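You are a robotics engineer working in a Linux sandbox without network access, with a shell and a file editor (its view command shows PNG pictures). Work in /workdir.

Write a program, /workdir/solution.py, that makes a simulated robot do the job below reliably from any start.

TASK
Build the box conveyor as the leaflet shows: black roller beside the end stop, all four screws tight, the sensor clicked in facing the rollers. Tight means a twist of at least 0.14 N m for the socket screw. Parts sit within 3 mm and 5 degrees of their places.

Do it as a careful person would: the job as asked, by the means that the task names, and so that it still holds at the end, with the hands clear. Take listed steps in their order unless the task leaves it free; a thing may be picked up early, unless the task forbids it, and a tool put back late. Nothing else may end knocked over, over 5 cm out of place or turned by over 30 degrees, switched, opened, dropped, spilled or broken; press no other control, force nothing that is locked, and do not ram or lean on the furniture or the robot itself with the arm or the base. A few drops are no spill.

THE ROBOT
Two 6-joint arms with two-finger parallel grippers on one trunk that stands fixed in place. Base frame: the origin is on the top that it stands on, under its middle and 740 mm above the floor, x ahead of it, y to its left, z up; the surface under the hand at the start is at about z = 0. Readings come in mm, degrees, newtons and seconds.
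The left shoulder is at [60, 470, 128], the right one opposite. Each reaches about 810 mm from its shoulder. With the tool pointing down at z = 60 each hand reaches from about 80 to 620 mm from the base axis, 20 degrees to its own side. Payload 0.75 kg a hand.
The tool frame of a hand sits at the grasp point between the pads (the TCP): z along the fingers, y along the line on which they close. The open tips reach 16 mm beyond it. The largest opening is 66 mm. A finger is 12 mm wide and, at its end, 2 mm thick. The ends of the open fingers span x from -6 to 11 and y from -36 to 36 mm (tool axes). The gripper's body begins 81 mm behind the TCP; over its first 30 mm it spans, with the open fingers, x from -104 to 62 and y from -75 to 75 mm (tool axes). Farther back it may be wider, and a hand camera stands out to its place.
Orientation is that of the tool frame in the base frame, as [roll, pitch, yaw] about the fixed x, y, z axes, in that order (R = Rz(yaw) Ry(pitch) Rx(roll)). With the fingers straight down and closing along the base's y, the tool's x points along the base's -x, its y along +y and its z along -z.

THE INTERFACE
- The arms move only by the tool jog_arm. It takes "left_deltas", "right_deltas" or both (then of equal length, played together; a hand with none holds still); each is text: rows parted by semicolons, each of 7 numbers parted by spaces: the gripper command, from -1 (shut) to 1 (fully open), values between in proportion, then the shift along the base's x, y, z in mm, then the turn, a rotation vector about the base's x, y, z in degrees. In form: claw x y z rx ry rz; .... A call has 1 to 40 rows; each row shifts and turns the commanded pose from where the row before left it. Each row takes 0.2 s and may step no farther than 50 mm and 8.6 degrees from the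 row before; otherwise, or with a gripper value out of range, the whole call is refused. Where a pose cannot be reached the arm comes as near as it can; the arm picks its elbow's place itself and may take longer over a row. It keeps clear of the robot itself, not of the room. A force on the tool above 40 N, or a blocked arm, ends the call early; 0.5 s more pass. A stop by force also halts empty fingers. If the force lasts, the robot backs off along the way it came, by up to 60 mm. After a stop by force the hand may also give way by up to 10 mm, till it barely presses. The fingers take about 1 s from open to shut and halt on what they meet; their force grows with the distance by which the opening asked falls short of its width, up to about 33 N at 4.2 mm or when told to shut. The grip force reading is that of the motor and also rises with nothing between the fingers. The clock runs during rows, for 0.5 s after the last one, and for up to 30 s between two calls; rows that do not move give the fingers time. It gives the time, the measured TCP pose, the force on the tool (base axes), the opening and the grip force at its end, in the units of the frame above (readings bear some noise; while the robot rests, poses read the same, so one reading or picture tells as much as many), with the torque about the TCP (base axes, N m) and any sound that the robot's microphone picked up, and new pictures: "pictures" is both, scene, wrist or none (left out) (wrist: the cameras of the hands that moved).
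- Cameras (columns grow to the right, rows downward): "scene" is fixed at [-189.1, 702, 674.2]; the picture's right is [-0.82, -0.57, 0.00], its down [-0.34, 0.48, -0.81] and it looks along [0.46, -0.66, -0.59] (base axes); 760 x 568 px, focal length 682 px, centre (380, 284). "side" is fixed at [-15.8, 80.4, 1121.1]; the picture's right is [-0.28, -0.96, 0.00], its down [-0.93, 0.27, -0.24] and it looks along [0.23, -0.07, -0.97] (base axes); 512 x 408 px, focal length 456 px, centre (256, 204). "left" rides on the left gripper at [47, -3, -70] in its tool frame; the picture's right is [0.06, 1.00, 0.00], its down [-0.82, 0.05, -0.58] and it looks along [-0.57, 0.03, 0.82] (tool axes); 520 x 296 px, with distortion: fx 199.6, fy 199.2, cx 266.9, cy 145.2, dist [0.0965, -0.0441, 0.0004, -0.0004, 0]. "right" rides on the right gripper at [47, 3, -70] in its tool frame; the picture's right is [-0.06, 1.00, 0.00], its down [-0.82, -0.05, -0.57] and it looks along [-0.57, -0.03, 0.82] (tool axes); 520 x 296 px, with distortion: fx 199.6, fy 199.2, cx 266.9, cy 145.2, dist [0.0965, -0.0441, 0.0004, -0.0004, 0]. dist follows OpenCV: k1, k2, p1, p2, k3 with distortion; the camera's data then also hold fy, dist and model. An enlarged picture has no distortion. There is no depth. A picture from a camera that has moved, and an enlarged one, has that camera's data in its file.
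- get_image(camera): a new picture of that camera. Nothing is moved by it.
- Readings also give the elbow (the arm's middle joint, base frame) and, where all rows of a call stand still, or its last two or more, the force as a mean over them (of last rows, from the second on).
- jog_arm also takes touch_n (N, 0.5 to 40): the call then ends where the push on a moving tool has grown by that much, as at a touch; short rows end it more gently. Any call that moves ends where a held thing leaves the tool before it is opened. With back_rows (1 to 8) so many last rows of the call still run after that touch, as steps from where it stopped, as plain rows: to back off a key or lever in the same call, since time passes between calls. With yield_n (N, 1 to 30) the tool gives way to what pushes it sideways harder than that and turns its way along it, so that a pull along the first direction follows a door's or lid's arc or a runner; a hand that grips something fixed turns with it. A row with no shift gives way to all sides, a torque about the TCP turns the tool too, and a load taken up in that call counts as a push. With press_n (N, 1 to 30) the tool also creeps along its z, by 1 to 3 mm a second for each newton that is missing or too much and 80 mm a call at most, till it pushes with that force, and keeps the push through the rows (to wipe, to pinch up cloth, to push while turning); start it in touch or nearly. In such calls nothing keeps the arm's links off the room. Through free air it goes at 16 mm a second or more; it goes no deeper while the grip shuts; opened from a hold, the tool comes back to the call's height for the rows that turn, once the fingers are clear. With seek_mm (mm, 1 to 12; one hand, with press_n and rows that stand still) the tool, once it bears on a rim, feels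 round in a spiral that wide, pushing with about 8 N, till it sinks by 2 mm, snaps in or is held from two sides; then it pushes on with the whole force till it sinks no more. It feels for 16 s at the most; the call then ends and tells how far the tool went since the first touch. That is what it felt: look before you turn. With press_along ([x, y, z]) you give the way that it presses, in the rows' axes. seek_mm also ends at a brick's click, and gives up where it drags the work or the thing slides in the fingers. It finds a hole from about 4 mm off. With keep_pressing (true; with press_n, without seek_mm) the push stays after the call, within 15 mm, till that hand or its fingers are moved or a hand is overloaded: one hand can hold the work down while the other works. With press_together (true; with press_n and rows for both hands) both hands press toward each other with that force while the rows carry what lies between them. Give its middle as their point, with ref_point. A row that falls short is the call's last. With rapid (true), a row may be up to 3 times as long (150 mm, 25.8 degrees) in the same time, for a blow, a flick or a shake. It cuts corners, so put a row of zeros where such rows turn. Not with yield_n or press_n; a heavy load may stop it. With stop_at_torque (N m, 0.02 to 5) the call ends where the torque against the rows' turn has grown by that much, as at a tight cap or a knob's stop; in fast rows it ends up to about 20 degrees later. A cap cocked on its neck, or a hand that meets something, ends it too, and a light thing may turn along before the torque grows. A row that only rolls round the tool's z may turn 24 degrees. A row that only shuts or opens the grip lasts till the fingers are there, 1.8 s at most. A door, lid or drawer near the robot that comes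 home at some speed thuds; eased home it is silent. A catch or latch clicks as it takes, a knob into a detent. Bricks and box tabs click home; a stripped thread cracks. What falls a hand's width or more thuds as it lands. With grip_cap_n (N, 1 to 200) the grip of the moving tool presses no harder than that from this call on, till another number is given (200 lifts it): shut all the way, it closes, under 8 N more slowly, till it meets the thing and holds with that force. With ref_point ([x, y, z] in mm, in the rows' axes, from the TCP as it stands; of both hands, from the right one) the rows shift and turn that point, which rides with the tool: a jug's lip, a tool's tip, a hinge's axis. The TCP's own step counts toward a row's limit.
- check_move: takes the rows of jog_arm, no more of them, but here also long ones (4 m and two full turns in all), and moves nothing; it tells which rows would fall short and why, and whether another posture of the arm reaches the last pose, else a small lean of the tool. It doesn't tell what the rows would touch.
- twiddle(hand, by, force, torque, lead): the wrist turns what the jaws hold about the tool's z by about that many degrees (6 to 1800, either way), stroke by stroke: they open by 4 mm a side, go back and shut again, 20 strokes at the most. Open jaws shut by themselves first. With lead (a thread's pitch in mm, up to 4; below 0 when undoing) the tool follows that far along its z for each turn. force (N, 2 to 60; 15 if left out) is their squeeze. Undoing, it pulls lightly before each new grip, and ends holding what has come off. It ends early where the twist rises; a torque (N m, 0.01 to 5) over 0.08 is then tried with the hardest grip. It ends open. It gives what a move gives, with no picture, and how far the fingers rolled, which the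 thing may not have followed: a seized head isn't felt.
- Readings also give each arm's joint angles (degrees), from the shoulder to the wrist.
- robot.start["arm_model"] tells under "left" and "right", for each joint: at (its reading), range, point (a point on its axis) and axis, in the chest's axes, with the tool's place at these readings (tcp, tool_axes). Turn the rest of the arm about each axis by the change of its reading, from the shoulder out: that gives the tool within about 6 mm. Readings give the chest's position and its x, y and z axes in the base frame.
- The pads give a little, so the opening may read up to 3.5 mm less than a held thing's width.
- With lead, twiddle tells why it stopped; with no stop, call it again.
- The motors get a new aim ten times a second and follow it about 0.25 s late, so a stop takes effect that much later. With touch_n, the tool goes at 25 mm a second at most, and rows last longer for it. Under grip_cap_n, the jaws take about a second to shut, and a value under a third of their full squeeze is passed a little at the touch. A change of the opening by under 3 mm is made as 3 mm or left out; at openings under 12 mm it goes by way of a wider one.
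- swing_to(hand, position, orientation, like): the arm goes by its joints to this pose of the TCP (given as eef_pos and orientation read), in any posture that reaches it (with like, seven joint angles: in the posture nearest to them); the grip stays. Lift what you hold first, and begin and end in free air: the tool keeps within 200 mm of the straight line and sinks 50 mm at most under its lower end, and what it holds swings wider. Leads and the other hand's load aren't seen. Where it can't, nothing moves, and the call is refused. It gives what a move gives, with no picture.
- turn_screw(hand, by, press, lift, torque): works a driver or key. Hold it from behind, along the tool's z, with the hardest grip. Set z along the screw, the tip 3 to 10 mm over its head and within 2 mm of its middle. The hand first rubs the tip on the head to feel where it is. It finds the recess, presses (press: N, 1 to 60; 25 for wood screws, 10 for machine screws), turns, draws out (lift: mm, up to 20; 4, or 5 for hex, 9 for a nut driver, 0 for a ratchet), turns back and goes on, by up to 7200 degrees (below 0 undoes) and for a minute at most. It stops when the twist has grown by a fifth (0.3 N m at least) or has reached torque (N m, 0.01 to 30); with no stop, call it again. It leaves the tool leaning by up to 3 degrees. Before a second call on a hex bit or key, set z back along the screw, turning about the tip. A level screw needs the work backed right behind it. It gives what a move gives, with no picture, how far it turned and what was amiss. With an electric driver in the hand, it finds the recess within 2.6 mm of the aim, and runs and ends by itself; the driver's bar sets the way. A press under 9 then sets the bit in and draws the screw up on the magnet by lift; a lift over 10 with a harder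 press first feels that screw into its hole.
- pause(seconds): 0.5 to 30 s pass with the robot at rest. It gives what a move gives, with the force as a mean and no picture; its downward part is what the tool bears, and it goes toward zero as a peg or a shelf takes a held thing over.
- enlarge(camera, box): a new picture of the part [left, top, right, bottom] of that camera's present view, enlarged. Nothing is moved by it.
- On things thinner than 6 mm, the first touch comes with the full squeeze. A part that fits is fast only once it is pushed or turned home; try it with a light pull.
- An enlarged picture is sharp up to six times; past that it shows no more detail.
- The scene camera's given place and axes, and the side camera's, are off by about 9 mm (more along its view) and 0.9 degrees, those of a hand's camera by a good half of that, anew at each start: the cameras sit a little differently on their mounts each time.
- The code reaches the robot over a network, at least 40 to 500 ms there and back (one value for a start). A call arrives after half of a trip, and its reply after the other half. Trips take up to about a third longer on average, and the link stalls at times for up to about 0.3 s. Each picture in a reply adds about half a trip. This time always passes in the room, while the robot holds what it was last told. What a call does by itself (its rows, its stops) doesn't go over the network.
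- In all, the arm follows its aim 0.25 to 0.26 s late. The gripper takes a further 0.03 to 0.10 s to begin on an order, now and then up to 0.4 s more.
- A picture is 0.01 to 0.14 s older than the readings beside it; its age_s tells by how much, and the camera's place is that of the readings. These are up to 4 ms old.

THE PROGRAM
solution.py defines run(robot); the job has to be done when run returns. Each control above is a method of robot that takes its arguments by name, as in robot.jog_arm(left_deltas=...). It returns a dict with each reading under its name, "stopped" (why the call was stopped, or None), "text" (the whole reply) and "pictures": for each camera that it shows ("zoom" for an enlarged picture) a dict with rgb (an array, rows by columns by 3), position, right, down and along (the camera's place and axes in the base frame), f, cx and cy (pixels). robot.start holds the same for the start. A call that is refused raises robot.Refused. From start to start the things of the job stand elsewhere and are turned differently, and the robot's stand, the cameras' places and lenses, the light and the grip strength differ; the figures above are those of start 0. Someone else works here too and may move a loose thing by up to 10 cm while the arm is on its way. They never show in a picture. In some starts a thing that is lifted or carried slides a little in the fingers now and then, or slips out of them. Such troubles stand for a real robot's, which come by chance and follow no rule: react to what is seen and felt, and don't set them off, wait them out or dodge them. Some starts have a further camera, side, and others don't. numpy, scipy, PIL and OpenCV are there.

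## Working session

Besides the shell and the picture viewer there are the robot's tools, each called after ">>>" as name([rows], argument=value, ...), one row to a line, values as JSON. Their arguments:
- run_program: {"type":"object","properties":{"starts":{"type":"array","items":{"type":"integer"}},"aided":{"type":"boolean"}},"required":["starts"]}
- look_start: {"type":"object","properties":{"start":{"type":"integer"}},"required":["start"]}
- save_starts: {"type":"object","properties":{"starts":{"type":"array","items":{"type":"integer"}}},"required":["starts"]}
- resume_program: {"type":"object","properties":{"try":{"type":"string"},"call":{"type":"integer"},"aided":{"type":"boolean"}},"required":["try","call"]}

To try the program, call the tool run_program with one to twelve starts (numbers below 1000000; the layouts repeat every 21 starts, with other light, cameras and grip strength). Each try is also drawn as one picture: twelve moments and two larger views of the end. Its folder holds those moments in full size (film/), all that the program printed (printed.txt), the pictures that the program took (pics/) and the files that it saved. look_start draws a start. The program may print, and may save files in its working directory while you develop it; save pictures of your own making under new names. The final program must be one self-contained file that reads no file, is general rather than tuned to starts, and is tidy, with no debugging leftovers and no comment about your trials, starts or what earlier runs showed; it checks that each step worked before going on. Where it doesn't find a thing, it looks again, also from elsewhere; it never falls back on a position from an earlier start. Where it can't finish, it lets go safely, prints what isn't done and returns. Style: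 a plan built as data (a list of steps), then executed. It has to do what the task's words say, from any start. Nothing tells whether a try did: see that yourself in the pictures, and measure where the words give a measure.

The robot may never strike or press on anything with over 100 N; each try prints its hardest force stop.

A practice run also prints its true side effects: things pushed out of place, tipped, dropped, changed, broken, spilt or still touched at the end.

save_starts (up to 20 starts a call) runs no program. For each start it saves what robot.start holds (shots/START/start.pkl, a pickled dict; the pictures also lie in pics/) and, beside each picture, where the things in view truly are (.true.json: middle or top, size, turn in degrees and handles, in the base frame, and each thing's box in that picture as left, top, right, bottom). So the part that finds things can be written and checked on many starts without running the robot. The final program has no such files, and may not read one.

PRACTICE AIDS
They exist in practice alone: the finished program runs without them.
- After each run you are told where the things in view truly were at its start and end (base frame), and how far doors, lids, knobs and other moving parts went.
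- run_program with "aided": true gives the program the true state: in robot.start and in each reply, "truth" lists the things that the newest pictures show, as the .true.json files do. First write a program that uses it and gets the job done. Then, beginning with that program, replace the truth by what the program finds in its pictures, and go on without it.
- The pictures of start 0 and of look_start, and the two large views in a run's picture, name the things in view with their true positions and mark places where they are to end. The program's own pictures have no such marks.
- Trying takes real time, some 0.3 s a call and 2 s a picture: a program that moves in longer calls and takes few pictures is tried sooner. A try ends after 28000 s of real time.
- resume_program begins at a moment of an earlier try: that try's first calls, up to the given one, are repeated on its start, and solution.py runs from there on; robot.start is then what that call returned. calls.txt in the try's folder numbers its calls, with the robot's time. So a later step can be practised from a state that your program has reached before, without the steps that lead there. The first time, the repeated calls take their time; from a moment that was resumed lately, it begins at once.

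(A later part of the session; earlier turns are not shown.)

>>> run_program(starts=[10,5,12], aided=true)

```text
start 10: the program ran to its end; ended at 1314 s after 620 calls; force stops 0; side effects: conveyor screw is still touched; picture: runs/017_start10/film.png
truly, at the start (base frame, mm): steel roller middle [351.0, 502.0, 14.0], turned 119.0 degrees; steel roller middle [280.0, 384.0, 22.0], turned -90.0 degrees; steel roller middle [280.0, 336.0, 22.0], turned -90.0 degrees; steel roller middle [210.0, 237.0, 14.0], turned 108.0 degrees; steel roller middle [486.0, 415.0, 22.0], turned -83.0 degrees; steel roller middle [492.0, 368.0, 22.0], turned -83.0 degrees; brake roller middle [462.0, 240.0, 14.0], turned 77.0 degrees; guide rail middle [455.0, 22.0, 19.0], turned -87.0 degrees; guide rail middle [515.0, 25.0, 19.0], turned -87.0 degrees; end stop middle [455.0, -240.0, 16.0], turned 12.0 degrees; socket screw middle [136.0, -238.0, 18.0], turned -64.0 degrees; socket screw middle [284.0, -177.0, 5.0], turned -141.0 degrees; socket screw middle [169.0, -306.0, 18.0], turned -64.0 degrees; socket screw middle [186.0, -340.0, 18.0], turned -64.0 degrees; box sensor middle [355.0, -444.0, 11.0], turned -95.0 degrees; roller rest middle [492.0, 368.0, 14.0], turned -83.0 degrees
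truly, at the end (base frame, mm): steel roller middle [302.0, 185.0, 40.0], turned -90.0 degrees; steel roller middle [303.0, 135.0, 40.0], turned -90.0 degrees; steel roller middle [303.0, 85.0, 40.0], turned 90.0 degrees; steel roller middle [303.0, -65.0, 40.0], turned 90.0 degrees; steel roller middle [304.0, 35.0, 40.0], turned 90.0 degrees; steel roller middle [304.0, -15.0, 40.0], turned -90.0 degrees; brake roller middle [303.0, -115.0, 40.0], turned 90.0 degrees; guide rail middle [234.0, 35.0, 57.0], turned -90.0 degrees; guide rail middle [372.0, 35.0, 57.0], turned -90.0 degrees; end stop middle [455.0, -240.0, 16.0], turned 12.0 degrees; socket screw middle [372.0, -90.0, 62.0], turned -86.0 degrees; socket screw middle [284.0, -177.0, 5.0], turned -141.0 degrees; socket screw middle [169.0, -306.0, 63.0], turned -64.0 degrees; socket screw middle [186.0, -341.0, 18.0], turned -64.0 degrees; box sensor middle [355.0, -444.0, 11.0], turned -95.0 degrees; screw holder middle [171.0, -309.0, 21.0], turned -64.0 degrees
100 0 84 41 58 45 40 45 41 41 39 51 66 654FAIL

start 5: the program ran to its end; ended at 696 s after 439 calls; force stops 1, the hardest at 45 N; side effects: conveyor screw is still touched; picture: runs/017_start5/film.png
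truly, at the start (base frame, mm): steel roller middle [367.0, 495.0, 14.0], turned 81.0 degrees; steel roller middle [253.0, 324.0, 22.0], turned -93.0 degrees; steel roller middle [250.0, 277.0, 22.0], turned -93.0 degrees; steel roller middle [248.0, 229.0, 22.0], turned -93.0 degrees; steel roller middle [430.0, 294.0, 22.0], turned -102.0 degrees; steel roller middle [420.0, 247.0, 22.0], turned -102.0 degrees; brake roller middle [410.0, 200.0, 22.0], turned -102.0 degrees; guide rail middle [458.0, -49.0, 19.0], turned -88.0 degrees; guide rail middle [518.0, -46.0, 19.0], turned -88.0 degrees; end stop middle [294.0, -313.0, 16.0], turned -87.0 degrees; socket screw middle [168.0, -176.0, 18.0], turned -86.0 degrees; socket screw middle [171.0, -213.0, 18.0], turned -86.0 degrees; socket screw middle [282.0, -408.0, 5.0], turned 151.0 degrees; socket screw middle [276.0, -505.0, 5.0], turned 2.0 degrees; box sensor middle [382.0, -375.0, 11.0], turned 96.0 degrees; roller rest middle [420.0, 247.0, 14.0], turned -102.0 degrees
truly, at the end (base frame, mm): steel roller middle [304.0, -115.0, 40.0], turned -90.0 degrees; steel roller middle [303.0, 35.0, 40.0], turned -90.0 degrees; steel roller middle [304.0, 85.0, 40.0], turned -90.0 degrees; steel roller middle [303.0, -15.0, 40.0], turned -90.0 degrees; steel roller middle [303.0, -65.0, 40.0], turned -90.0 degrees; steel roller middle [303.0, 135.0, 40.0], turned 90.0 degrees; brake roller middle [304.0, -165.0, 40.0], turned -90.0 degrees; guide rail middle [234.0, -15.0, 57.0], turned -90.0 degrees; guide rail middle [372.0, -15.0, 57.0], turned -90.0 degrees; end stop middle [294.0, -313.0, 16.0], turned -87.0 degrees; socket screw middle [372.0, -140.0, 63.0], turned 141.0 degrees; socket screw middle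 [371.0, -140.0, 89.0], turned 94.0 degrees; socket screw middle [282.0, -408.0, 5.0], turned 151.0 degrees; socket screw middle [276.0, -505.0, 5.0], turned 2.0 degrees; box sensor middle [382.0, -375.0, 11.0], turned 96.0 degrees; rail rest middle [488.0, -47.0, 6.0], turned -88.0 degrees
94 0 69 53 54 38 37 48 94 39 34 EXC

start 12: the program ran to its end; ended at 923 s after 459 calls; force stops 1, the hardest at 46 N; side effects: none; picture: runs/017_start12/film.png
truly, at the start (base frame, mm): steel roller middle [312.0, 476.0, 14.0], turned 62.0 degrees; steel roller middle [280.0, 307.0, 22.0], turned -90.0 degrees; steel roller middle [280.0, 259.0, 22.0], turned -90.0 degrees; steel roller middle [280.0, 211.0, 22.0], turned -90.0 degrees; steel roller middle [457.0, 378.0, 22.0], turned -84.0 degrees; steel roller middle [462.0, 330.0, 22.0], turned -84.0 degrees; brake roller middle [467.0, 283.0, 22.0], turned -84.0 degrees; guide rail middle [169.0, -13.0, 7.0], turned 100.0 degrees; guide rail middle [505.0, 30.0, 19.0], turned -96.0 degrees; end stop middle [410.0, -256.0, 16.0], turned 56.0 degrees; socket screw middle [173.0, -263.0, 18.0], turned -78.0 degrees; socket screw middle [180.0, -300.0, 18.0], turned -78.0 degrees; socket screw middle [346.0, -348.0, 5.0], turned -102.0 degrees; socket screw middle [196.0, -374.0, 18.0], turned -78.0 degrees; box sensor middle [282.0, -354.0, 11.0], turned 25.0 degrees; roller rest middle [280.0, 283.0, 14.0], turned -90.0 degrees
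truly, at the end (base frame, mm): steel roller middle [304.0, -115.0, 40.0], turned 90.0 degrees; steel roller middle [303.0, -15.0, 40.0], turned 90.0 degrees; steel roller middle [303.0, 85.0, 40.0], turned -90.0 degrees; steel roller middle [304.0, 35.0, 40.0], turned 90.0 degrees; steel roller middle [302.0, -65.0, 40.0], turned -90.0 degrees; steel roller middle [303.0, 135.0, 40.0], turned -90.0 degrees; brake roller middle [303.0, -165.0, 40.0], turned -90.0 degrees; guide rail middle [371.0, -15.0, 60.0], turned 90.0 degrees; guide rail middle [234.0, -15.0, 57.0], turned -90.0 degrees; end stop middle [410.0, -256.0, 16.0], turned 56.0 degrees; socket screw middle [173.0, -263.0, 18.0], turned -78.0 degrees; socket screw middle [372.0, -140.0, 62.0], turned -19.0 degrees; socket screw middle [346.0, -348.0, 5.0], turned -102.0 degrees; socket screw middle [196.0, -375.0, 18.0], turned -78.0 degrees; box sensor middle [282.0, -354.0, 11.0], turned 25.0 degrees; rail rest middle [475.0, 33.0, 6.0], turned -96.0 degrees
95 0 91 53 52 75 38 39 107 63 40 40 217 EXC
```

```bash
cd /workdir && cat src/f_parts.py src/j_plan.py
```

```text
# ---------------------------------------------------------------- the kit
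# The frame's x runs towards the end stop, its y towards the sensor socket; its origin lies between the four screws.

WALL_TOP, END_WALL_TOP, SOCKET_TOP, FLOOR = 50.0, 39.8, 55.8, 5.8
SLOTS = np.arange(-150.0, 151.0, 50.0)
RAIL_LINE, SCREW_AT, PIN_AT = 68.9, 125.0, 75.0
SOCKET, END_WALL = (25.0, 98.0), 190.1
ALONG_X = turn(y=90)


def frame_wall(shape, side):
    """One of the two long walls: notches for the axles, pins and screw holes for a rail."""
    inner, back, outer = side * np.array([53.9, 61.85, 82.05])
    first, last, top, low, bevel = -177.8, 199.9, WALL_TOP, WALL_TOP - 14, WALL_TOP - 2
    shape.box((first, last), (inner, outer), (0, low), weight=0).box((first, last), (back, outer), (0, top), weight=0)
    shape.edge((first, outer, top), (last, outer, top), Z, side * Y)
    shape.edge((first, outer, 0), (last, outer, 0), -Z, side * Y, weight=0.2)
    shape.edge((first, inner, FLOOR), (180.2, inner, FLOOR), Z, -side * Y, weight=0.2)
    shape.edge((first, inner, FLOOR), (first, inner, top), -X, -side * Y, weight=0.5)
    for x, normal in ((first, -X), (last, X)):
        shape.edge((x, outer, top), (x, inner, top), Z, normal)
        shape.edge((x, outer, 0), (x, outer, top), normal, side * Y, weight=0.5)
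    for a, b in zip(np.r_[first, SLOTS + 6.2], np.r_[SLOTS - 6.2, last]):
        shape.box((a, b), (inner, back), (0, top), weight=0)
        shape.box((max(a - 1.8, first), min(b + 1.8, last)), (inner, back), (0, bevel), weight=0)
        shape.edge((a, inner, top), (b, inner, top), Z, -side * Y)
    for x in SLOTS:
        for k in (1, -1):
            slope = unit((-k, 0, 1))
            shape.edge((x + k * 6.2, inner, top), (x + k * 6.2, back, top), Z, slope)
            shape.edge((x + k * 4.4, inner, bevel), (x + k * 4.4, back, bevel), slope, -k * X)
            shape.edge((x + k * 4.4, inner, bevel), (x + k * 4.4, inner, low), -side * Y, -k * X)
        shape.edge((x - 4.4, inner, low), (x + 4.4, inner, low), Z, -side * Y)
        shape.edge((x - 6.2, back, top), (x + 6.2, back, top), Z, -side * Y)
    for k in (1, -1):
        shape.ring((k * SCREW_AT, side * RAIL_LINE, top), 4.2).ring((k * SCREW_AT, side * 30, 7.5), 4, weight=0.5)
        shape.cylinder(2.85, top, top + 8.3, 12, T=shift(k * PIN_AT, side * RAIL_LINE), creases=False)


def frame_shape():
    shape = Shape(0.05)
    for side in (1, -1):
        frame_wall(shape, side)
        shape.cylinder(3.75, END_WALL_TOP, END_WALL_TOP + 17, 12, T=shift(END_WALL, side * 30), creases=False)
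        x = END_WALL + side * 9.85
        shape.edge((x, -53.9, END_WALL_TOP), (x, 53.9, END_WALL_TOP), Z, side * X)
    shape.box((180.25, 199.9), (-53.9, 53.9), (0, END_WALL_TOP), weight=0).box((-177.8, 199.9), (-54, 54), (0, FLOOR), weight=0)
    shape.edge((-177.8, -53.9, FLOOR), (-177.8, 53.9, FLOOR), Z, -X, weight=0.5)
    shape.box((-18, 18), (-15.9, 15.9), (WALL_TOP - 14, SOCKET_TOP), T=shift(*SOCKET))
    mouth = np.c_[np.add(rectangle((-12.4, 12.4), (-10.9, 10.9)), SOCKET), np.full(4, SOCKET_TOP)]
    for a, b in zip(mouth, np.roll(mouth, -1, 0)):
        shape.edge(a, b, Z, Z)
    return shape


def frame_kind():
    bulk = Shape().box((-178, 200), (54, 82), (0, WALL_TOP)).box((-178, 200), (-54, -82), (0, WALL_TOP))
    bulk.box((180, 200), (-54, 54), (0, END_WALL_TOP)).box((-178, 200), (-54, 54), (0, FLOOR))
    bulk.box((-18, 18), (-16, 16), (WALL_TOP - 14, SOCKET_TOP), T=shift(*SOCKET))
    for k, side in product((1, -1), (1, -1)):
        bulk.box((-3, 3), (-3, 3), (0, WALL_TOP + 8.5), T=shift(k * PIN_AT, side * RAIL_LINE))
    bulk.box((-4, 4), (-34, 34), (0, END_WALL_TOP + 17), T=shift(END_WALL))
    return Kind("frame", frame_shape(), "plain", [], (40, 40, 0.2, 0.05, 0.05, 10), bulk=bulk)


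def finger_shape(gap):
    shape = Shape()
    for side in (1, -1):
        base, root, tip = (side * (gap / 2 + np.array(ys)) for ys in ((3.5, 25), (3.4, 18.6), (0.35, 2.0)))
        shape.prism(rectangle((-16, 18.1), root), -31, 16, upper=rectangle((-2.6, 7.5), tip), creases=False)
        shape.prism(rectangle((-27, 29), base), -48, -31, upper=rectangle((-18, 20), root), weight=0)
        shape.box((-27, 29), base, (-80, -48), weight=0)
    return shape


def roller_shape(fuzz):
    shape = Shape(fuzz).cylinder(13.9, -51.6, 51.6, T=ALONG_X, creases=False)
    return shape.cylinder(3.8, 51, 61, 12, T=ALONG_X, weight=2).cylinder(3.8, -61, -51, 12, T=ALONG_X, weight=2)


def bar_shape(length, width, height, holes):
    shape = Shape().box((-length / 2, length / 2), (-width / 2, width / 2), (-height / 2, height / 2), 2.5)
    for (x, radius), k, face in product(holes, (1, -1), (Z, -Z)):
        shape.ring(k * x * X + face * height / 2, radius, face)
    return shape


def rest_shape(length):
    shape, ends = Shape(), (-length / 2, length / 2)
    return shape.box(ends, (-68, 68), (0, 6)).box(ends, (54, 64.4), (6, 27), weight=0.5).box(ends, (-54, -64.4), (6, 27), weight=0.5)


class Kind:
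    """A kind of thing: its shape, its colour, the poses in which it may lie and how far these may be off."""

    def __init__(self, name, shape, layer, rests, sway, count=1, bulk=None, symmetry=180):
        self.name, self.shape, self.layer, self.rests, self.count = name, shape, layer, rests, count
        self.bulk, self.cover, self.symmetry = bulk or shape, spread(*sway), symmetry
        corners = np.vstack([c for _, c in self.bulk.solids])
        low, high = corners.min(0), corners.max(0)
        self.length, along = (high - low).max(), np.eye(3)[(high - low).argmax()]
        self.radius = np.sort(high - low)[1] / 2
        self.spine = (low + high) / 2 + np.outer(np.linspace(-1, 1, 3 + int(self.length / 20)), along) * (self.length / 2 - 0.6 * self.radius)
        self.holds, self.turns, self.skews = [], [np.eye(4)], []

    def lowest(self, T):
        return min(corners[:, 2].min() for _, corners in self.shape.placed(T))

    def flat(self, T):
        """The nearest pose in which it lies flat on the table."""
        options = []
        for rest, turned in product(self.rests, self.turns):
            axis = np.cross((T @ turned)[:3, :3] @ rest[2, :3], Z)
            if (T @ turned)[2, :3] @ rest[2, :3] > 0:
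                options.append((np.linalg.norm(axis), pose(T[:3, 3], rot(axis / RAD) @ T[:3, :3])))
        level = min(options, key=lambda option: option[0], default=(0, T))[1]
        return raised(level, -self.lowest(level))

    def lookalikes(self, T):
        """The poses that have about the same footprint as this one."""
        angles = {"screw holder": (0, 180), "roller rest": (0, 90), "sensor": (0, 90, 180, 270), "screw": (0, 180)}.get(self.name, (0,))
        slips = (0, 10, -10) if self.length > 130 else (0,)
        return [pose(T[:3, 3], rot(angle * Z) @ T[:3, :3]) @ shift(slip) for angle in angles for slip in slips]


FLAT = (6, 6, 1.5, 0.4, 0.4, 3)
LEAFLET = Kind("leaflet", Shape().box((-206, 206), (0, 2), (0, 300), T=turn(x=-28)), "plain", [], (25, 15, 2, 0.5, 0.5, 4),
               bulk=Shape().prism([(0, 0), (170, 0), (170, 270), (143, 270)], -208, 208, T=pose(axes=np.c_[Y, Z, X])))
HOLDER = Kind("screw holder", Shape().box((-98, 98), (-34, 34), (0, 6)).box((-98, 53), (-18, 18), (6, 16), weight=0.5)
              .box((53, 98), (-18, 18), (6, 42), weight=0.5).cylinder(3, 42, 60, 8, T=shift(77.5), weight=0)
              .cylinder(14.3, 60, 126, 12, T=shift(77.5), creases=False, weight=0.5), "wood", [np.eye(4)], FLAT, symmetry=360)
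ROLLER_RESTS = tuple(Kind("roller rest", rest_shape(length), "wood", [np.eye(4)], FLAT) for length in (188, 140))
RAIL_REST = Kind("rail rest", Shape().box((-92, 92), (-8.5, 8.5), (0, 4)).box((92, 108), (-46, 46), (0, 12))
                 .box((-108, -92), (-46, 46), (0, 12)), "wood", [np.eye(4)], FLAT)
STEEL_ROLLER = Kind("steel roller", roller_shape(1.0), "grey", [shift(z=19)], (4, 4, 2, 0.01, 3, 4), 6)
BLACK_ROLLER = Kind("black roller", roller_shape(0.25), "black", [shift(z=19)], (4, 4, 3, 0.01, 3, 4))
RAIL = Kind("rail", bar_shape(340, 26, 14, ((PIN_AT, 3.2), (SCREW_AT, 4.5))), "blue", [shift(z=14)], (8, 6, 6, 6, 2, 3), 2)
END_STOP = Kind("end stop", bar_shape(100, 20, 32, ((30, 4.2),)), "yellow", [shift(z=16)], (6, 6, 3, 3, 3, 6))
SENSOR = Kind("sensor", Shape().box((-12, 12), (-8, 10), (-20, 20)), "orange", [shift(z=12) @ turn(x=82), shift(z=20)],
              (5, 3, 3, 4, 8, 4), symmetry=360)
SCREW = Kind("screw", Shape().cylinder(6.5, 6, 14, 16, creases=False).cylinder(3.85, -13.2, 6, 12, creases=False), "speck",
             [shift(z=5.5) @ turn(x=81), shift(z=18)], (4, 3, 3, 8, 12, 0.01), 4, symmetry=360)
LARGE = (RAIL, STEEL_ROLLER, BLACK_ROLLER, END_STOP, SENSOR, HOLDER, RAIL_REST, *ROLLER_RESTS)
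ROLLERS = (STEEL_ROLLER, BLACK_ROLLER)
PARTS = (STEEL_ROLLER, BLACK_ROLLER, RAIL, SCREW, END_STOP, SENSOR)


def fitting(kind, above, entry, play, *ends):
    """How a part goes in: the heights over its seat where it is clear of the frame and where it enters,
    how far it may seem off when it is home, and the regions to look at."""
    kind.above, kind.entry, kind.play = above, entry, play
    kind.ends = [np.array(list(product(*ranges)), float) for ranges in ends]


for roller in ROLLERS:
    fitting(roller, 24, 13.8, 5.0, ((42, 70), (-16, 16), (8, 30)), ((-42, -70), (-16, 16), (8, 30)))
fitting(RAIL, 8.5, 8.3, 3.0, ((60, 135), (-16, 16), (-7, 20)), ((-60, -135), (-16, 16), (-7, 20)))
fitting(SCREW, 14, 14, 3.5, ((-12, 12), (-12, 12), (0, 40)))
fitting(END_STOP, 17, 17, 3.0, ((20, 55), (-14, 14), (-16, 30)), ((-20, -55), (-14, 14), (-16, 30)))
fitting(SENSOR, 12, 12, 8.0, ((-18, 18), (-16, 16), (-5, 36)))
# ---------------------------------------------------------------- grasps and routes

BACK_OFF = 45.0
TABLE = Shape().box((-500, 1000), (-1000, 1000), (-50, -1.5)).solids


def down(yaw, pitch=0.0):
    """The tool pointing down; a positive pitch lifts the side of its camera."""
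    return turn(z=yaw) @ turn(y=180 + pitch)


class Hold:
    """A way to hold a part: the tool's pose in the part's axes, the width gripped, and the opening on the way there."""

    def __init__(self, T, width, opening, cost):
        self.T, self.width, self.opening, self.cost = T, width, opening, cost


def allow(kind, T, depth, width, cost=0.0):
    """Adds holds that bring a point of the pads, so far from the fingers' ends, to the origin of T."""
    for spare, tight in ((15, 0.0), (8, 2.0)):
        kind.holds.append(Hold(T @ shift(-2.0, 0, depth - 16), width, width + spare, cost + tight))


def list_holds():
    pitches = (-36, -24, -12, 0, 12, 24, 36)
    for kind in ROLLERS:
        kind.turns = [turn(x=roll) @ turn(z=yaw) for roll in range(0, 360, 10) for yaw in (0, 180)]
        for x, pitch in product((-26, -16, -6, 8, 22), pitches):
            hold = shift(x) @ down(0, pitch)
            unseen = apply(inv(hold), (-62, 0, 0))[0] - 42
            allow(kind, hold, 7, 2 * kind.radius, (x / 22) ** 2 + np.clip(unseen, 0, 4))
    for kind in (RAIL, END_STOP):
        kind.turns = [np.eye(4), turn(z=180)]
        kind.skews = [turn(x=roll) @ T for roll in (-17, -10, 10, 17) for T in kind.turns]
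    for x, z, pitch in product((0, -8, 8, -18, 18, -30, 30), (-2, 0, 2), pitches):
        allow(RAIL, shift(x, 0, z + 5.5 * abs(np.sin(pitch * RAD))) @ down(0, pitch), 0, 26, (x / 5) ** 2 + z + 2)
    for x, z, pitch in product((0, -12, 12, -28, 28), (6, 10), pitches):
        allow(END_STOP, shift(x, 0, z) @ down(0, pitch), 6, 20, (x / 8) ** 2 + z / 4)
    for z, yaw, pitch in product((0, 6, 12), (90, -90), range(-120, 121, 10)):
        allow(SENSOR, shift(0, 1, z) @ down(yaw, pitch), 6, 24)
    SCREW.turns = [turn(z=yaw) for yaw in range(0, 360, 10)]
    for depth, pitch in product((3, 5), (-110, -95, -81, -65, -48, -40, -32, -20, 0, 20, 32, 40, 48, 65, 81, 95, 110)):
        allow(SCREW, shift(z=10) @ down(0, pitch), depth, 13, (5 - depth) / 2 + (pitch > 0) * 2)
    for lean, yaw, depth in product((81, 90), (0, 180), (2.5, 4)):
        allow(SCREW, turn(x=-lean) @ down(yaw), depth, 27.5, 3)


def strain(arm, tools):
    """How near the joints come to their limits at these poses; infinite beyond them."""
    q = arm.links.joints(tools) - arm.calibration.offsets()
    margin = np.minimum(q - JOINT_RANGES[:, 0], JOINT_RANGES[:, 1] - q)
    return np.where(margin.min(-1) < 0, np.inf, 3 * (np.clip(1 - margin / 18, 0, 1) ** 2).sum(-1))


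def room_for(arm, tools, opening, solids, extra=np.zeros((0, 4)), far=20.0):
    """How far the hand (with extra balls) and the forearm stay from the solids at each of these poses."""
    balls = np.vstack([hand_balls(opening), extra])
    centres = balls[:, :3] @ np.swapaxes(tools[:, :3, :3], 1, 2) + tools[:, None, :3, 3]
    elbows, wrists = arm.links.elbows(arm.links.joints(tools)), tools[:, :3, 3] - arm.links.hand * tools[:, :3, 2]
    forearm = np.stack([elbows + share * (wrists - elbows) for share in (0, 0.3, 0.6, 0.8)], 1)
    radii, fingers = balls[:, 3] + 3 * (balls[:, 3] > 0), balls[:, 3] == 0
    groups = ((centres[:, fingers], 0.0), (centres[:, ~fingers], radii[~fingers]), (forearm, 40.0))
    return np.min([clearances(points, radius, solids, far).min(1) for points, radius in groups], 0)


def leaning(tools):
    """A cost for how far the tool leans, and for how far its fingers stand at different heights."""
    tilt, slant = np.degrees(np.arccos(np.clip(-tools[..., 2, 2], -1, 1))), np.degrees(np.arcsin(np.abs(tools[..., 2, 1]).clip(0, 1)))
    return np.where((tilt < 53) & (slant < 32), (tilt / 30) ** 2 + (slant / 12) ** 2, np.inf)


def rate(arm, kind, holds, T, solids, given=0.0, most=900, picking=False):
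    """For each hold of a part at T: the cost (added to the given one) of its best turn, and that turn."""
    turns = np.array(kind.turns + kind.skews * picking)
    tools = (T @ turns)[None] @ np.array([hold.T for hold in holds])[:, None]
    cost = leaning(tools) + np.reshape(given, (-1, 1))
    cost[:, len(kind.turns):] += 6
    chosen = np.nonzero(np.isfinite(cost))
    ways = np.array([tools[chosen], tools[chosen] @ shift(z=-BACK_OFF / 2), tools[chosen] @ shift(z=-BACK_OFF),
                     raised(tools[chosen], BACK_OFF / 2), raised(tools[chosen], BACK_OFF)])
    estimate = cost[chosen] + strain(arm, ways[::2]).max(0)
    best = np.argsort(estimate)[:min(most, np.isfinite(estimate).sum())]
    openings, final = np.array([holds[h].opening for h in chosen[0][best]]), np.full(cost.shape, np.inf)
    for opening in set(openings):
        each = best[openings == opening]
        poses = ways[:, each].reshape(-1, 4, 4)
        room = room_for(arm, poses, opening, solids, far=8.0).reshape(5, -1).min(0)
        room = np.minimum(room, 2 * room_for(arm, ways[0, each], opening, TABLE))
        final[chosen[0][each], chosen[1][each]] = np.where(room > 0.8, estimate[each] + 14 / np.clip(room, 0.8, 8) - 1.75, np.inf)
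    return final.min(1), turns[final.argmin(1)]


class Move:
    """A pick: which arm takes which thing how, and where it lays it down if it cannot bring it to its goal."""

    def __init__(self, cost=np.inf, arm=None, thing=None, hold=None, turn=None, spot=None):
        self.cost, self.arm, self.thing, self.hold, self.turn, self.spot = cost, arm, thing, hold, turn, spot

    def tool(self):
        return self.thing.T @ self.turn @ self.hold.T


class Planner:
    def __init__(self, world, arms):
        self.world, self.arms, self.chance = world, arms, np.random.default_rng(1)

    def burden(self, thing):
        """A cost for taking a thing that other parts lean on, or that the fingers have missed before."""
        lifted = np.array([apply(raised(thing.T, dz), thing.kind.spine) for dz in (12, 24)])
        others = [s for other in self.world.things if other is not thing and other.kind in PARTS for s in other.solids()]
        return 25.0 * (clearances(lifted, 0.4 * thing.kind.radius, others).min(initial=1) < 0) + 3 * thing.misses

    def finals(self, kind, goal, solids):
        """For each arm, the cost of each hold at the goal; one that would merely set the part upright counts as a long detour."""
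        base = np.array([hold.cost for hold in kind.holds])
        detour = base + 50 + 3 * leaning(goal @ np.array([hold.T for hold in kind.holds]))
        return {arm: np.minimum(rate(arm, kind, kind.holds, goal, solids, base)[0], detour) for arm in self.arms}

    def first_move(self, things, goal, aside=False):
        """The best way to bring one of these things to the goal, or to a spot from which it can get there."""
        kind, best, sources = things[0].kind, Move(), []
        base, finals = np.array([hold.cost for hold in kind.holds]), self.finals(kind, goal, self.world.solids(things))
        for thing, arm in product(things, self.arms):
            costs, turns = rate(arm, kind, kind.holds, thing.T, self.world.solids([thing]), base + self.burden(thing), picking=True)
            sources.append((costs, arm, thing, turns))
            total = costs + np.where(finals[arm] - base < 50, finals[arm] - base, np.inf)
            if total.min() < best.cost and not aside:
                best = Move(total.min(), arm, thing, kind.holds[total.argmin()], turns[total.argmin()])
        costs, arm, thing, turns = min(sources, key=lambda source: source[0].min())
        if best.cost > costs.min() + 18 and np.isfinite(costs.min()):
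            cost, h, spot = self.relay(arm, kind, kind.holds, costs, finals, self.world.solids([thing]))
            if cost + 12 < best.cost:
                best = Move(cost, arm, thing, kind.holds[h], turns[h], spot)
        if best.arm is None:
            raise Trouble(f"no hand can get hold of the {kind.name}")
        return best

    def free_spots(self, kind, solids):
        rests, bare = kind.rests[:1] if kind is SCREW else kind.rests, self.world.bare
        green = cv2.erode((closed(bare.values.astype(np.float32), 2) > 0.6).astype(np.uint8), disc((kind.radius + 8) / bare.cell))
        spots = np.array([shift(x, y) @ turn(z=yaw) @ rests[k % len(rests)] for k, (x, y, yaw) in
                          enumerate(self.chance.uniform((90, -430, 0), (480, 430, 360), (4000, 3)))])
        spines = kind.spine @ np.swapaxes(spots[:, :3, :3], 1, 2) + spots[:, None, :3, 3]
        column, row = np.moveaxis(np.clip(bare.cells(spines), 0, np.array(green.shape[::-1]) - 1), -1, 0)
        room = clearances(spines, kind.radius, solids, 40.0).min(1)
        keep = (room > 14) & green[row, column].all(1)
        return zip(spots[keep], room[keep])

    def relay(self, arm, kind, holds, costs, finals, solids):
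        """The best free spot at which this arm can lay a part down so that an arm can take it on to its goal."""
        best, tried = (np.inf, 0, None), 0
        for spot, room in self.free_spots(kind, solids):
            first = rate(arm, kind, holds, spot, solids, costs, 10)[0] + (40 - room) / 8
            if first.min() < best[0]:
                second = min(rate(other, kind, kind.holds, spot, solids, finals[other], 10)[0].min() for other in self.arms)
                best, tried = min(best, (first.min() + min(second, 100), first.argmin(), spot), key=lambda b: b[0]), tried + 1
            if tried > (400 if best[0] > 50 else 150):
                break
        return best

    def route(self, arm, goal):
        """Joint angles of the lowest path to the goal that keeps the arm and its load clear."""
        start, solids, options = arm.tool, self.world.solids() + TABLE, []
        load = np.c_[apply(inv(arm.hold.T), arm.part.spine), np.full(len(arm.part.spine), arm.part.radius)] if arm.part else np.zeros((0, 4))
        for height, share in product((0, 120, 165, 215, 270), (0, 0.5, 1)):
            ups = [arm.links.drawn_in(raised(T, max(height - T[2, 3], 0)), 0) if height > T[2, 3] else T for T in (start, goal)]
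            poses = [start, ups[0]] + [arm.links.drawn_in(T, share) for T in ups if share] + [ups[1], goal]
            q = arm.links.joints(np.array(poses))
            tools = arm.links.tools(np.vstack([np.linspace(a, b, 2 + int(np.abs(b - a).max() / 2.5)) for a, b in zip(q, q[1:])]))
            room = room_for(arm, tools, arm.gap, solids, load, 30.0)
            need = np.minimum(*(room[k] + 0.3 * np.linalg.norm(tools[:, :3, 3] - tools[k, :3, 3], axis=1) for k in (0, -1))).clip(None, 22)
            beyond = np.maximum(JOINT_RANGES[:, 0] - q[1:-1], q[1:-1] - JOINT_RANGES[:, 1]).max()
            options.append(((room - need).min() - max(beyond - 5, 0), poses))
            if options[-1][0] > -1:
                break
        return [arm.joints_for(T) for T in max(options, key=lambda option: option[0])[1][1:]]


list_holds()
```

```bash
cd /workdir && cat nt.sh; W=260 ./nt.sh 017 10 11 m | head -60; W=400 ./nt.sh 017 10 12 m | head -50
```

```text
#!/bin/bash
# nt.sh RUN START STEP [m]
f=$(printf 'runs/%03d_start%d/notes.txt' $1 $2)
awk -v s=$3 '/ STEP /{on=($4==s)} on' $f | { if [ -z "$4" ]; then grep -v '   move\|search\|   open'; else grep -v search; fi; } | cut -c1-${W:-170}awk: fatal: cannot open file `runs/015_start10/notes.txt' for reading: No such file or directory
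awk: fatal: cannot open file `runs/015_start10/notes.txt' for reading: No such file or directory
```

View /workdir/runs/017_start10/film.png

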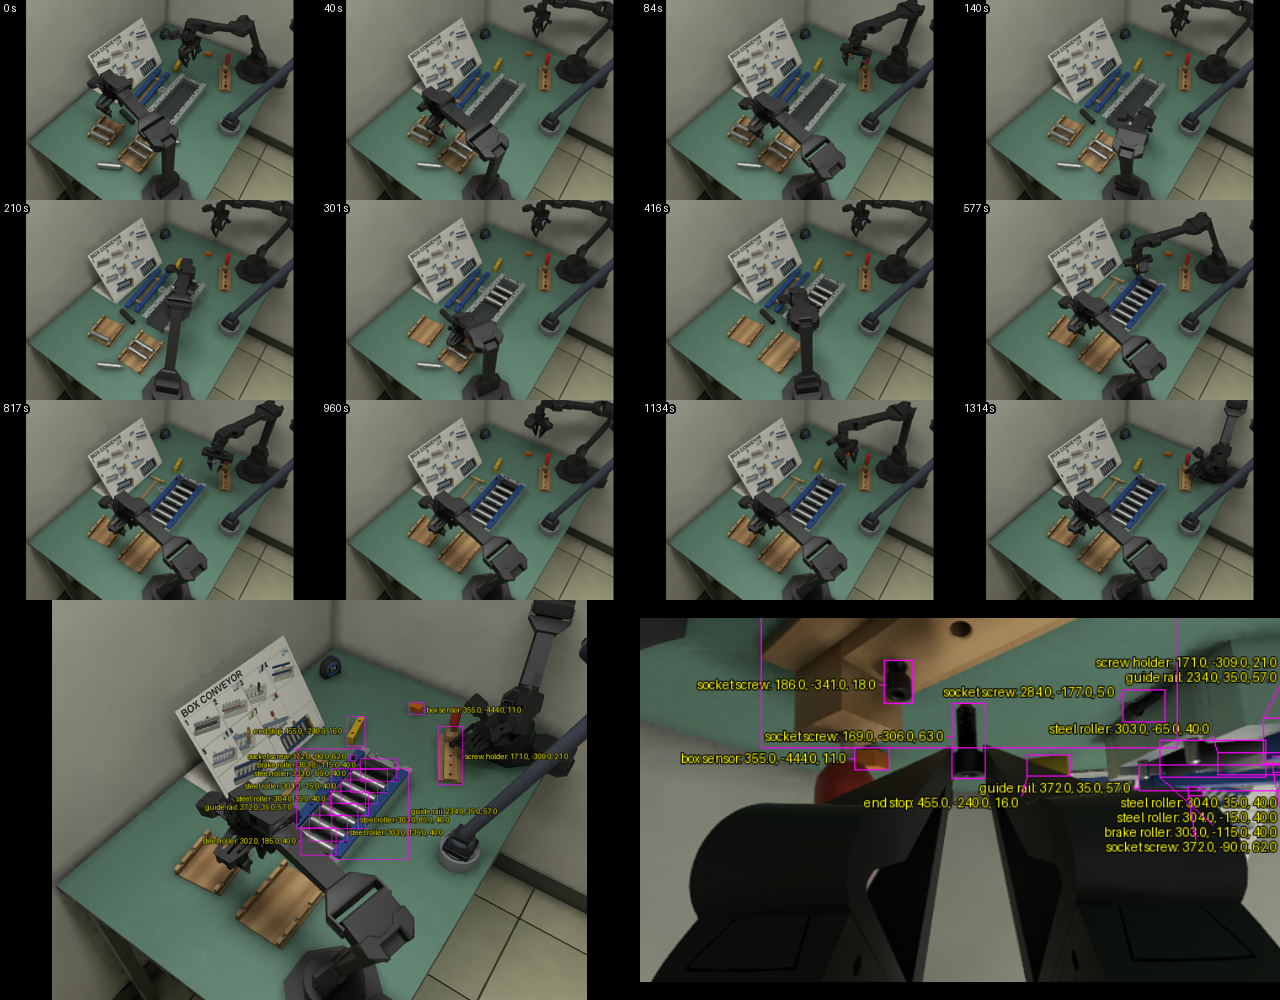

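```bash
cd /workdir && W=230 ./nt.sh 17 10 11 m | head -70
```

```text
344 541s STEP 11 set screw 1
344 541s  plan right screw 134.4 -238.5 17.0 cost 2 tilt 8 hold 2 0 23 -0 -180 -0 open 28 spot False
345 545s    open r 28 gap 28.1
346 549s    move l tool 299.9 410.9 226.8 miss -0.2 0.9 1.8 F 2 -2 -8 
347 553s    move r tool 142.9 -226.8 80.3 miss 1.6 2.0 -3.7 F 2 1 7 
349 553s   confirm True screw 136.2 -237.7 16.8 err 0.2 0.3 -1.2 fits scr:0.88/79/1.0
349 553s  plan right screw 136.2 -237.7 16.8 cost 2 tilt 1 hold 2 0 23 -0 -180 -0 open 28 spot False
350 556s    open r 28 gap 28.1
351 563s    move r tool 136.7 -238.7 82.6 miss 2.5 1.5 -2.2 F 3 12 -1 
353 563s   confirm True screw 136.4 -237.9 16.6 err 0.4 0.1 -1.4 fits scr:0.84/86/1.0
354 566s    move r tool 136.3 -238.6 60.7 miss 2.8 0.6 -1.4 F 1 0 6 
356 566s   confirm True screw 136.3 -238.1 16.3 err 0.3 -0.1 -1.7 fits scr:0.84/99/1.0
357 568s    move r tool 134.5 -239.6 47.3 miss 0.5 -0.1 0.0 F 2 2 7 
358 569s    move r tool 134.5 -240.0 39.0 miss 0.3 -0.5 -0.3 F -0 1 6 
359 571s    open r 0 gap 11.8
360 573s    move r tool 133.5 -239.0 83.4 miss -0.7 1.6 0.4 F 0 2 -10 
361 577s    move r seat -0.3 0.0 34.9 ends -0.0 -0.0 -0.0 miss -0.0 0.4 -1.1 F -12 -15 -4 
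363 577s   measure True seat -0.3 0.1 35.3 ends 0.5 0.1 -0.0 hold 2.8 0.2 21.5 -0.3 177.9 2.7 err -2.0 0.1 -1.1 0.82/72 fra:0.77/625/1.0
364 579s    move r seat -3.1 1.3 20.8 ends 0.1 -0.1 -0.0 miss 1.1 2.9 2.8 F 0 -0 4 
366 579s   measure True seat -2.9 1.0 19.8 ends 0.0 -0.2 -0.0 hold 2.5 0.2 22.5 -0.2 178.6 2.4 err -1.1 -0.3 -0.6 0.85/69 fra:0.80/541/1.0
367 582s    move r seat 2.0 -1.5 13.0 ends -0.1 0.1 -0.0 miss -1.3 -1.8 -4.1 F 7 8 9 
368 583s    move r seat 0.4 0.2 17.6 ends 0.0 -0.0 -0.0 miss 0.2 -0.5 0.5 F 7 10 -5 
369 584s    move r seat -1.0 -1.3 15.9 ends 0.0 0.0 -0.0 miss -1.3 1.0 -0.1 F -12 -16 -4 
370 586s    move r seat 0.4 -0.7 6.8 ends 0.0 0.0 -0.0 miss -0.6 -0.5 -0.2 F 2 4 6 
371 587s    move r seat -0.4 -0.0 -2.0 ends 0.0 -0.0 -0.0 miss -0.1 0.4 2.0 F 5 9 13 
373 587s   measure True seat -0.2 -0.2 2.2 ends 1.3 1.7 -0.2 hold 2.7 0.7 18.1 -1.1 166.1 1.4 err -1.4 0.0 2.7 0.83/45 fra:0.84/425/1.0
374 590s    open r 28 gap 27.4
375 592s    move r tool 367.9 -88.3 103.4 miss -0.9 -0.5 -0.4 F 2 1 -8 
376 593s    move r tool 367.9 -86.5 126.2 miss -0.1 1.0 0.2 F 1 1 -8 
378 593s    home 0.80 88 0.1 0.2 -0.2 0.0 0.1 0.1 score 22 -17
```

```bash
cd /workdir && W=230 ./nt.sh 17 10 12 | head -70
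```

```text
378 593s STEP 12 tighten screw 1
382 598s   gauge screw 4.58 truth [372.0, -90.0, 63.0, 0] fits fra:0.78/540/1.0 scr:0.47/93/0.5 scr:0.88/96/0.5 scr:0.88/96/0.5 scr:0.88/96/0.5
385 600s   gauge screw 5.03 truth [372.0, -90.0, 63.0, 0] fits fra:0.78/532/1.0 scr:0.45/103/0.6 scr:0.87/107/0.6 scr:0.87/107/0.6 scr:0.87/107/0.6
391 657s t: 656.6
left_eef_pos: [301.2, 414.6, 233.5]
left_orientation: [179.0, 1.2, 179.2]
left_ft_force: [0.3, -0.3, 0.4]
left_wrist_torque: [0.01, 0.03, -0.03]
left_finger_gap: 40.7
left_grip_force: 0.1
left_joint angles: [13.9, -21.7, 0.0, 110.9, -1.2, 89.9, 13.1]
left_elbow: [6.0, 483.1, 429.0]
right_eef_pos: [373.4, -87.4, 81.8]
right_orientation: [177.1, 0.6, 57.3]
right_ft_force: [-7.3, -7.5, -0.3]
right_wrist_torque: [0.2, -0.35, 0.09]
right_finger_gap: 11.8
right_grip_force: 12.5
right_joint angles: [51.9, 30.8, 0.0, 73.5, -3.0, 76.0, 175.3]
right_elbow: [186.2, -309.0, 355.0]
chest position: [0.2, -0.2, 128.1]
chest axes: [[1.0, 0.0, 0.0], [0.0, 1.0, 0.0], [0.0, 0.0, 1.0]]
fingers rolled: 313.0
strokes: 7
stopped: the arm has no room for the strokes
395 659s   gauge screw 4.13 truth [372.0, -90.0, 62.0, 0] fits fra:0.78/404/1.0 scr:0.36/99/1.0 scr:0.84/102/1.0 scr:0.84/102/1.0 scr:0.40/104/1.0
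```

```bash
cd /workdir && W=200 ./nt.sh 17 10 12 m | grep -v "^left\|^chest" | head -40; grep -n "twiddle" runs/017_start10/calls.txt | cut -c1-300; echo; W=200 ./nt.sh 17 12 12 m | grep -v "^left\|^chest" | head -120
```

```text
378 593s STEP 12 tighten screw 1
379 595s    open r 28 gap 27.8
380 598s    move r tool 370.5 -90.8 109.9 miss -0.4 -0.6 -0.2 F 10 16 -0 
382 598s   gauge screw 4.58 truth [372.0, -90.0, 63.0, 0] fits fra:0.78/540/1.0 scr:0.47/93/0.5 scr:0.88/96/0.5 scr:0.88/96/0.5 scr:0.88/96/0.5
383 600s    move r tool 371.8 -90.3 97.3 miss 1.0 -0.1 -1.4 F 2 2 5 
385 600s   gauge screw 5.03 truth [372.0, -90.0, 63.0, 0] fits fra:0.78/532/1.0 scr:0.45/103/0.6 scr:0.87/107/0.6 scr:0.87/107/0.6 scr:0.87/107/0.6
386 603s    move r tool 370.3 -91.0 96.3 miss -0.5 -0.7 -0.7 F 14 19 0 
387 604s    move r tool 371.2 -91.1 96.6 miss 0.4 -0.8 -0.4 F -12 -14 -3 
388 606s    move r tool 369.9 -90.0 87.9 miss -1.0 0.2 0.8 F 1 2 6 
389 607s    move r tool 371.1 -90.9 86.8 miss 0.2 -0.7 -0.3 F -12 -16 -2 
390 608s    move r tool 371.3 -90.4 87.2 miss 0.4 -0.2 0.1 F -11 -16 -3 
391 657s t: 656.6
right_eef_pos: [373.4, -87.4, 81.8]
right_orientation: [177.1, 0.6, 57.3]
right_ft_force: [-7.3, -7.5, -0.3]
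right_wrist_torque: [0.2, -0.35, 0.09]
right_finger_gap: 11.8
right_grip_force: 12.5
right_joint angles: [51.9, 30.8, 0.0, 73.5, -3.0, 76.0, 175.3]
right_elbow: [186.2, -309.0, 355.0]
fingers rolled: 313.0
strokes: 7
stopped: the arm has no room for the strokes
392 658s    open r 28 gap 27.8
393 659s    move r tool 374.1 -92.7 102.6 miss 1.7 -2.0 -4.2 F 1 2 -8 
395 659s   gauge screw 4.13 truth [372.0, -90.0, 62.0, 0] fits fra:0.78/404/1.0 scr:0.36/99/1.0 scr:0.84/102/1.0 scr:0.84/102/1.0 scr:0.40/104/1.0
391:391 656.6 s twiddle

437 699s STEP 12 tighten screw 1
438 701s    open r 28 gap 27.8
439 709s    move r tool 374.3 -140.8 111.2 miss 1.5 -0.3 1.1 F -6 -6 2 
441 709s   gauge screw 4.96 truth [372.0, -140.0, 63.0, 0] fits fra:0.76/514/1.0 scr:0.48/101/0.5 scr:0.85/105/0.5 scr:0.85/105/0.5 scr:0.85/105/0.5
442 711s    move r tool 373.5 -140.0 99.4 miss 0.8 0.6 0.4 F 3 2 6 
444 711s   gauge screw 5.16 truth [372.0, -140.0, 63.0, 0] fits fra:0.77/485/1.0 scr:0.46/110/0.7 scr:0.85/115/0.7 scr:0.85/115/0.7 scr:0.85/115/0.7
445 713s    move r tool 372.9 -140.8 97.9 miss 0.2 -0.3 0.7 F 15 15 0 
446 714s    move r tool 374.1 -139.6 97.2 miss 1.5 0.9 0.0 F -14 -12 -3 
447 716s    move r tool 372.8 -140.8 87.8 miss 0.2 -0.2 0.6 F 2 2 7 
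448 717s    move r tool 372.7 -141.0 86.5 miss -0.0 -0.3 -0.6 F -12 -14 -3 
449 718s    move r tool 373.2 -141.0 88.2 miss 0.5 -0.4 1.0 F 16 13 0 
450 802s t: 802.5
right_eef_pos: [370.2, -139.1, 72.0]
right_orientation: [-175.0, -1.2, 48.4]
right_ft_force: [-6.0, -4.5, -0.8]
right_mean force: [-6.47, -5.44, -2.14]
right_wrist_torque: [0.29, -0.17, -0.06]
right_finger_gap: 66.0
right_grip_force: 0.2
right_joint angles: [44.6, 22.8, 0.0, 88.9, 5.5, 67.5, 174.1]
right_elbow: [182.1, -349.9, 381.9]
fingers rolled: 201.0
strokes: 4
451 869s t: 869.4
right_eef_pos: [369.2, -134.2, 71.6]
right_orientation: [-174.5, -1.2, 47.6]
right_ft_force: [-1.0, -0.2, 0.1]
right_mean force: [-1.69, -0.95, -0.5]
right_wrist_torque: [0.2, -0.07, -0.05]
right_finger_gap: 65.7
right_grip_force: 0.0
right_joint angles: [44.9, 23.3, 0.0, 88.1, 6.0, 67.8, 175.0]
right_elbow: [182.9, -346.9, 380.0]
fingers rolled: 2.0
strokes: 3
452 909s t: 909.2
right_eef_pos: [367.9, -121.8, 65.3]
right_orientation: [-173.4, -2.4, 49.6]
right_ft_force: [0.1, 4.9, -4.6]
right_mean force: [-0.24, 5.02, -3.82]
right_wrist_torque: [0.53, -0.15, 0.18]
right_finger_gap: 46.5
right_grip_force: 12.9
right_joint angles: [45.6, 24.7, 0.0, 87.3, 7.4, 66.3, 173.0]
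right_elbow: [185.1, -342.0, 375.8]
fingers rolled: 0.0
strokes: 0
stopped: the grip shut on nothing
453 915s    open r 28 gap 45.4
454 917s    move r tool 371.4 -120.4 71.8 miss 1.0 -3.1 -13.7 F 5 8 -27 
456 917s   gauge screw 2.37 truth [372.0, -140.0, 62.0, 0] fits fra:0.67/387/1.0 scr:0.39/121/1.0 scr:0.87/125/1.0 scr:0.87/125/1.0 scr:0.36/122/1.0
```

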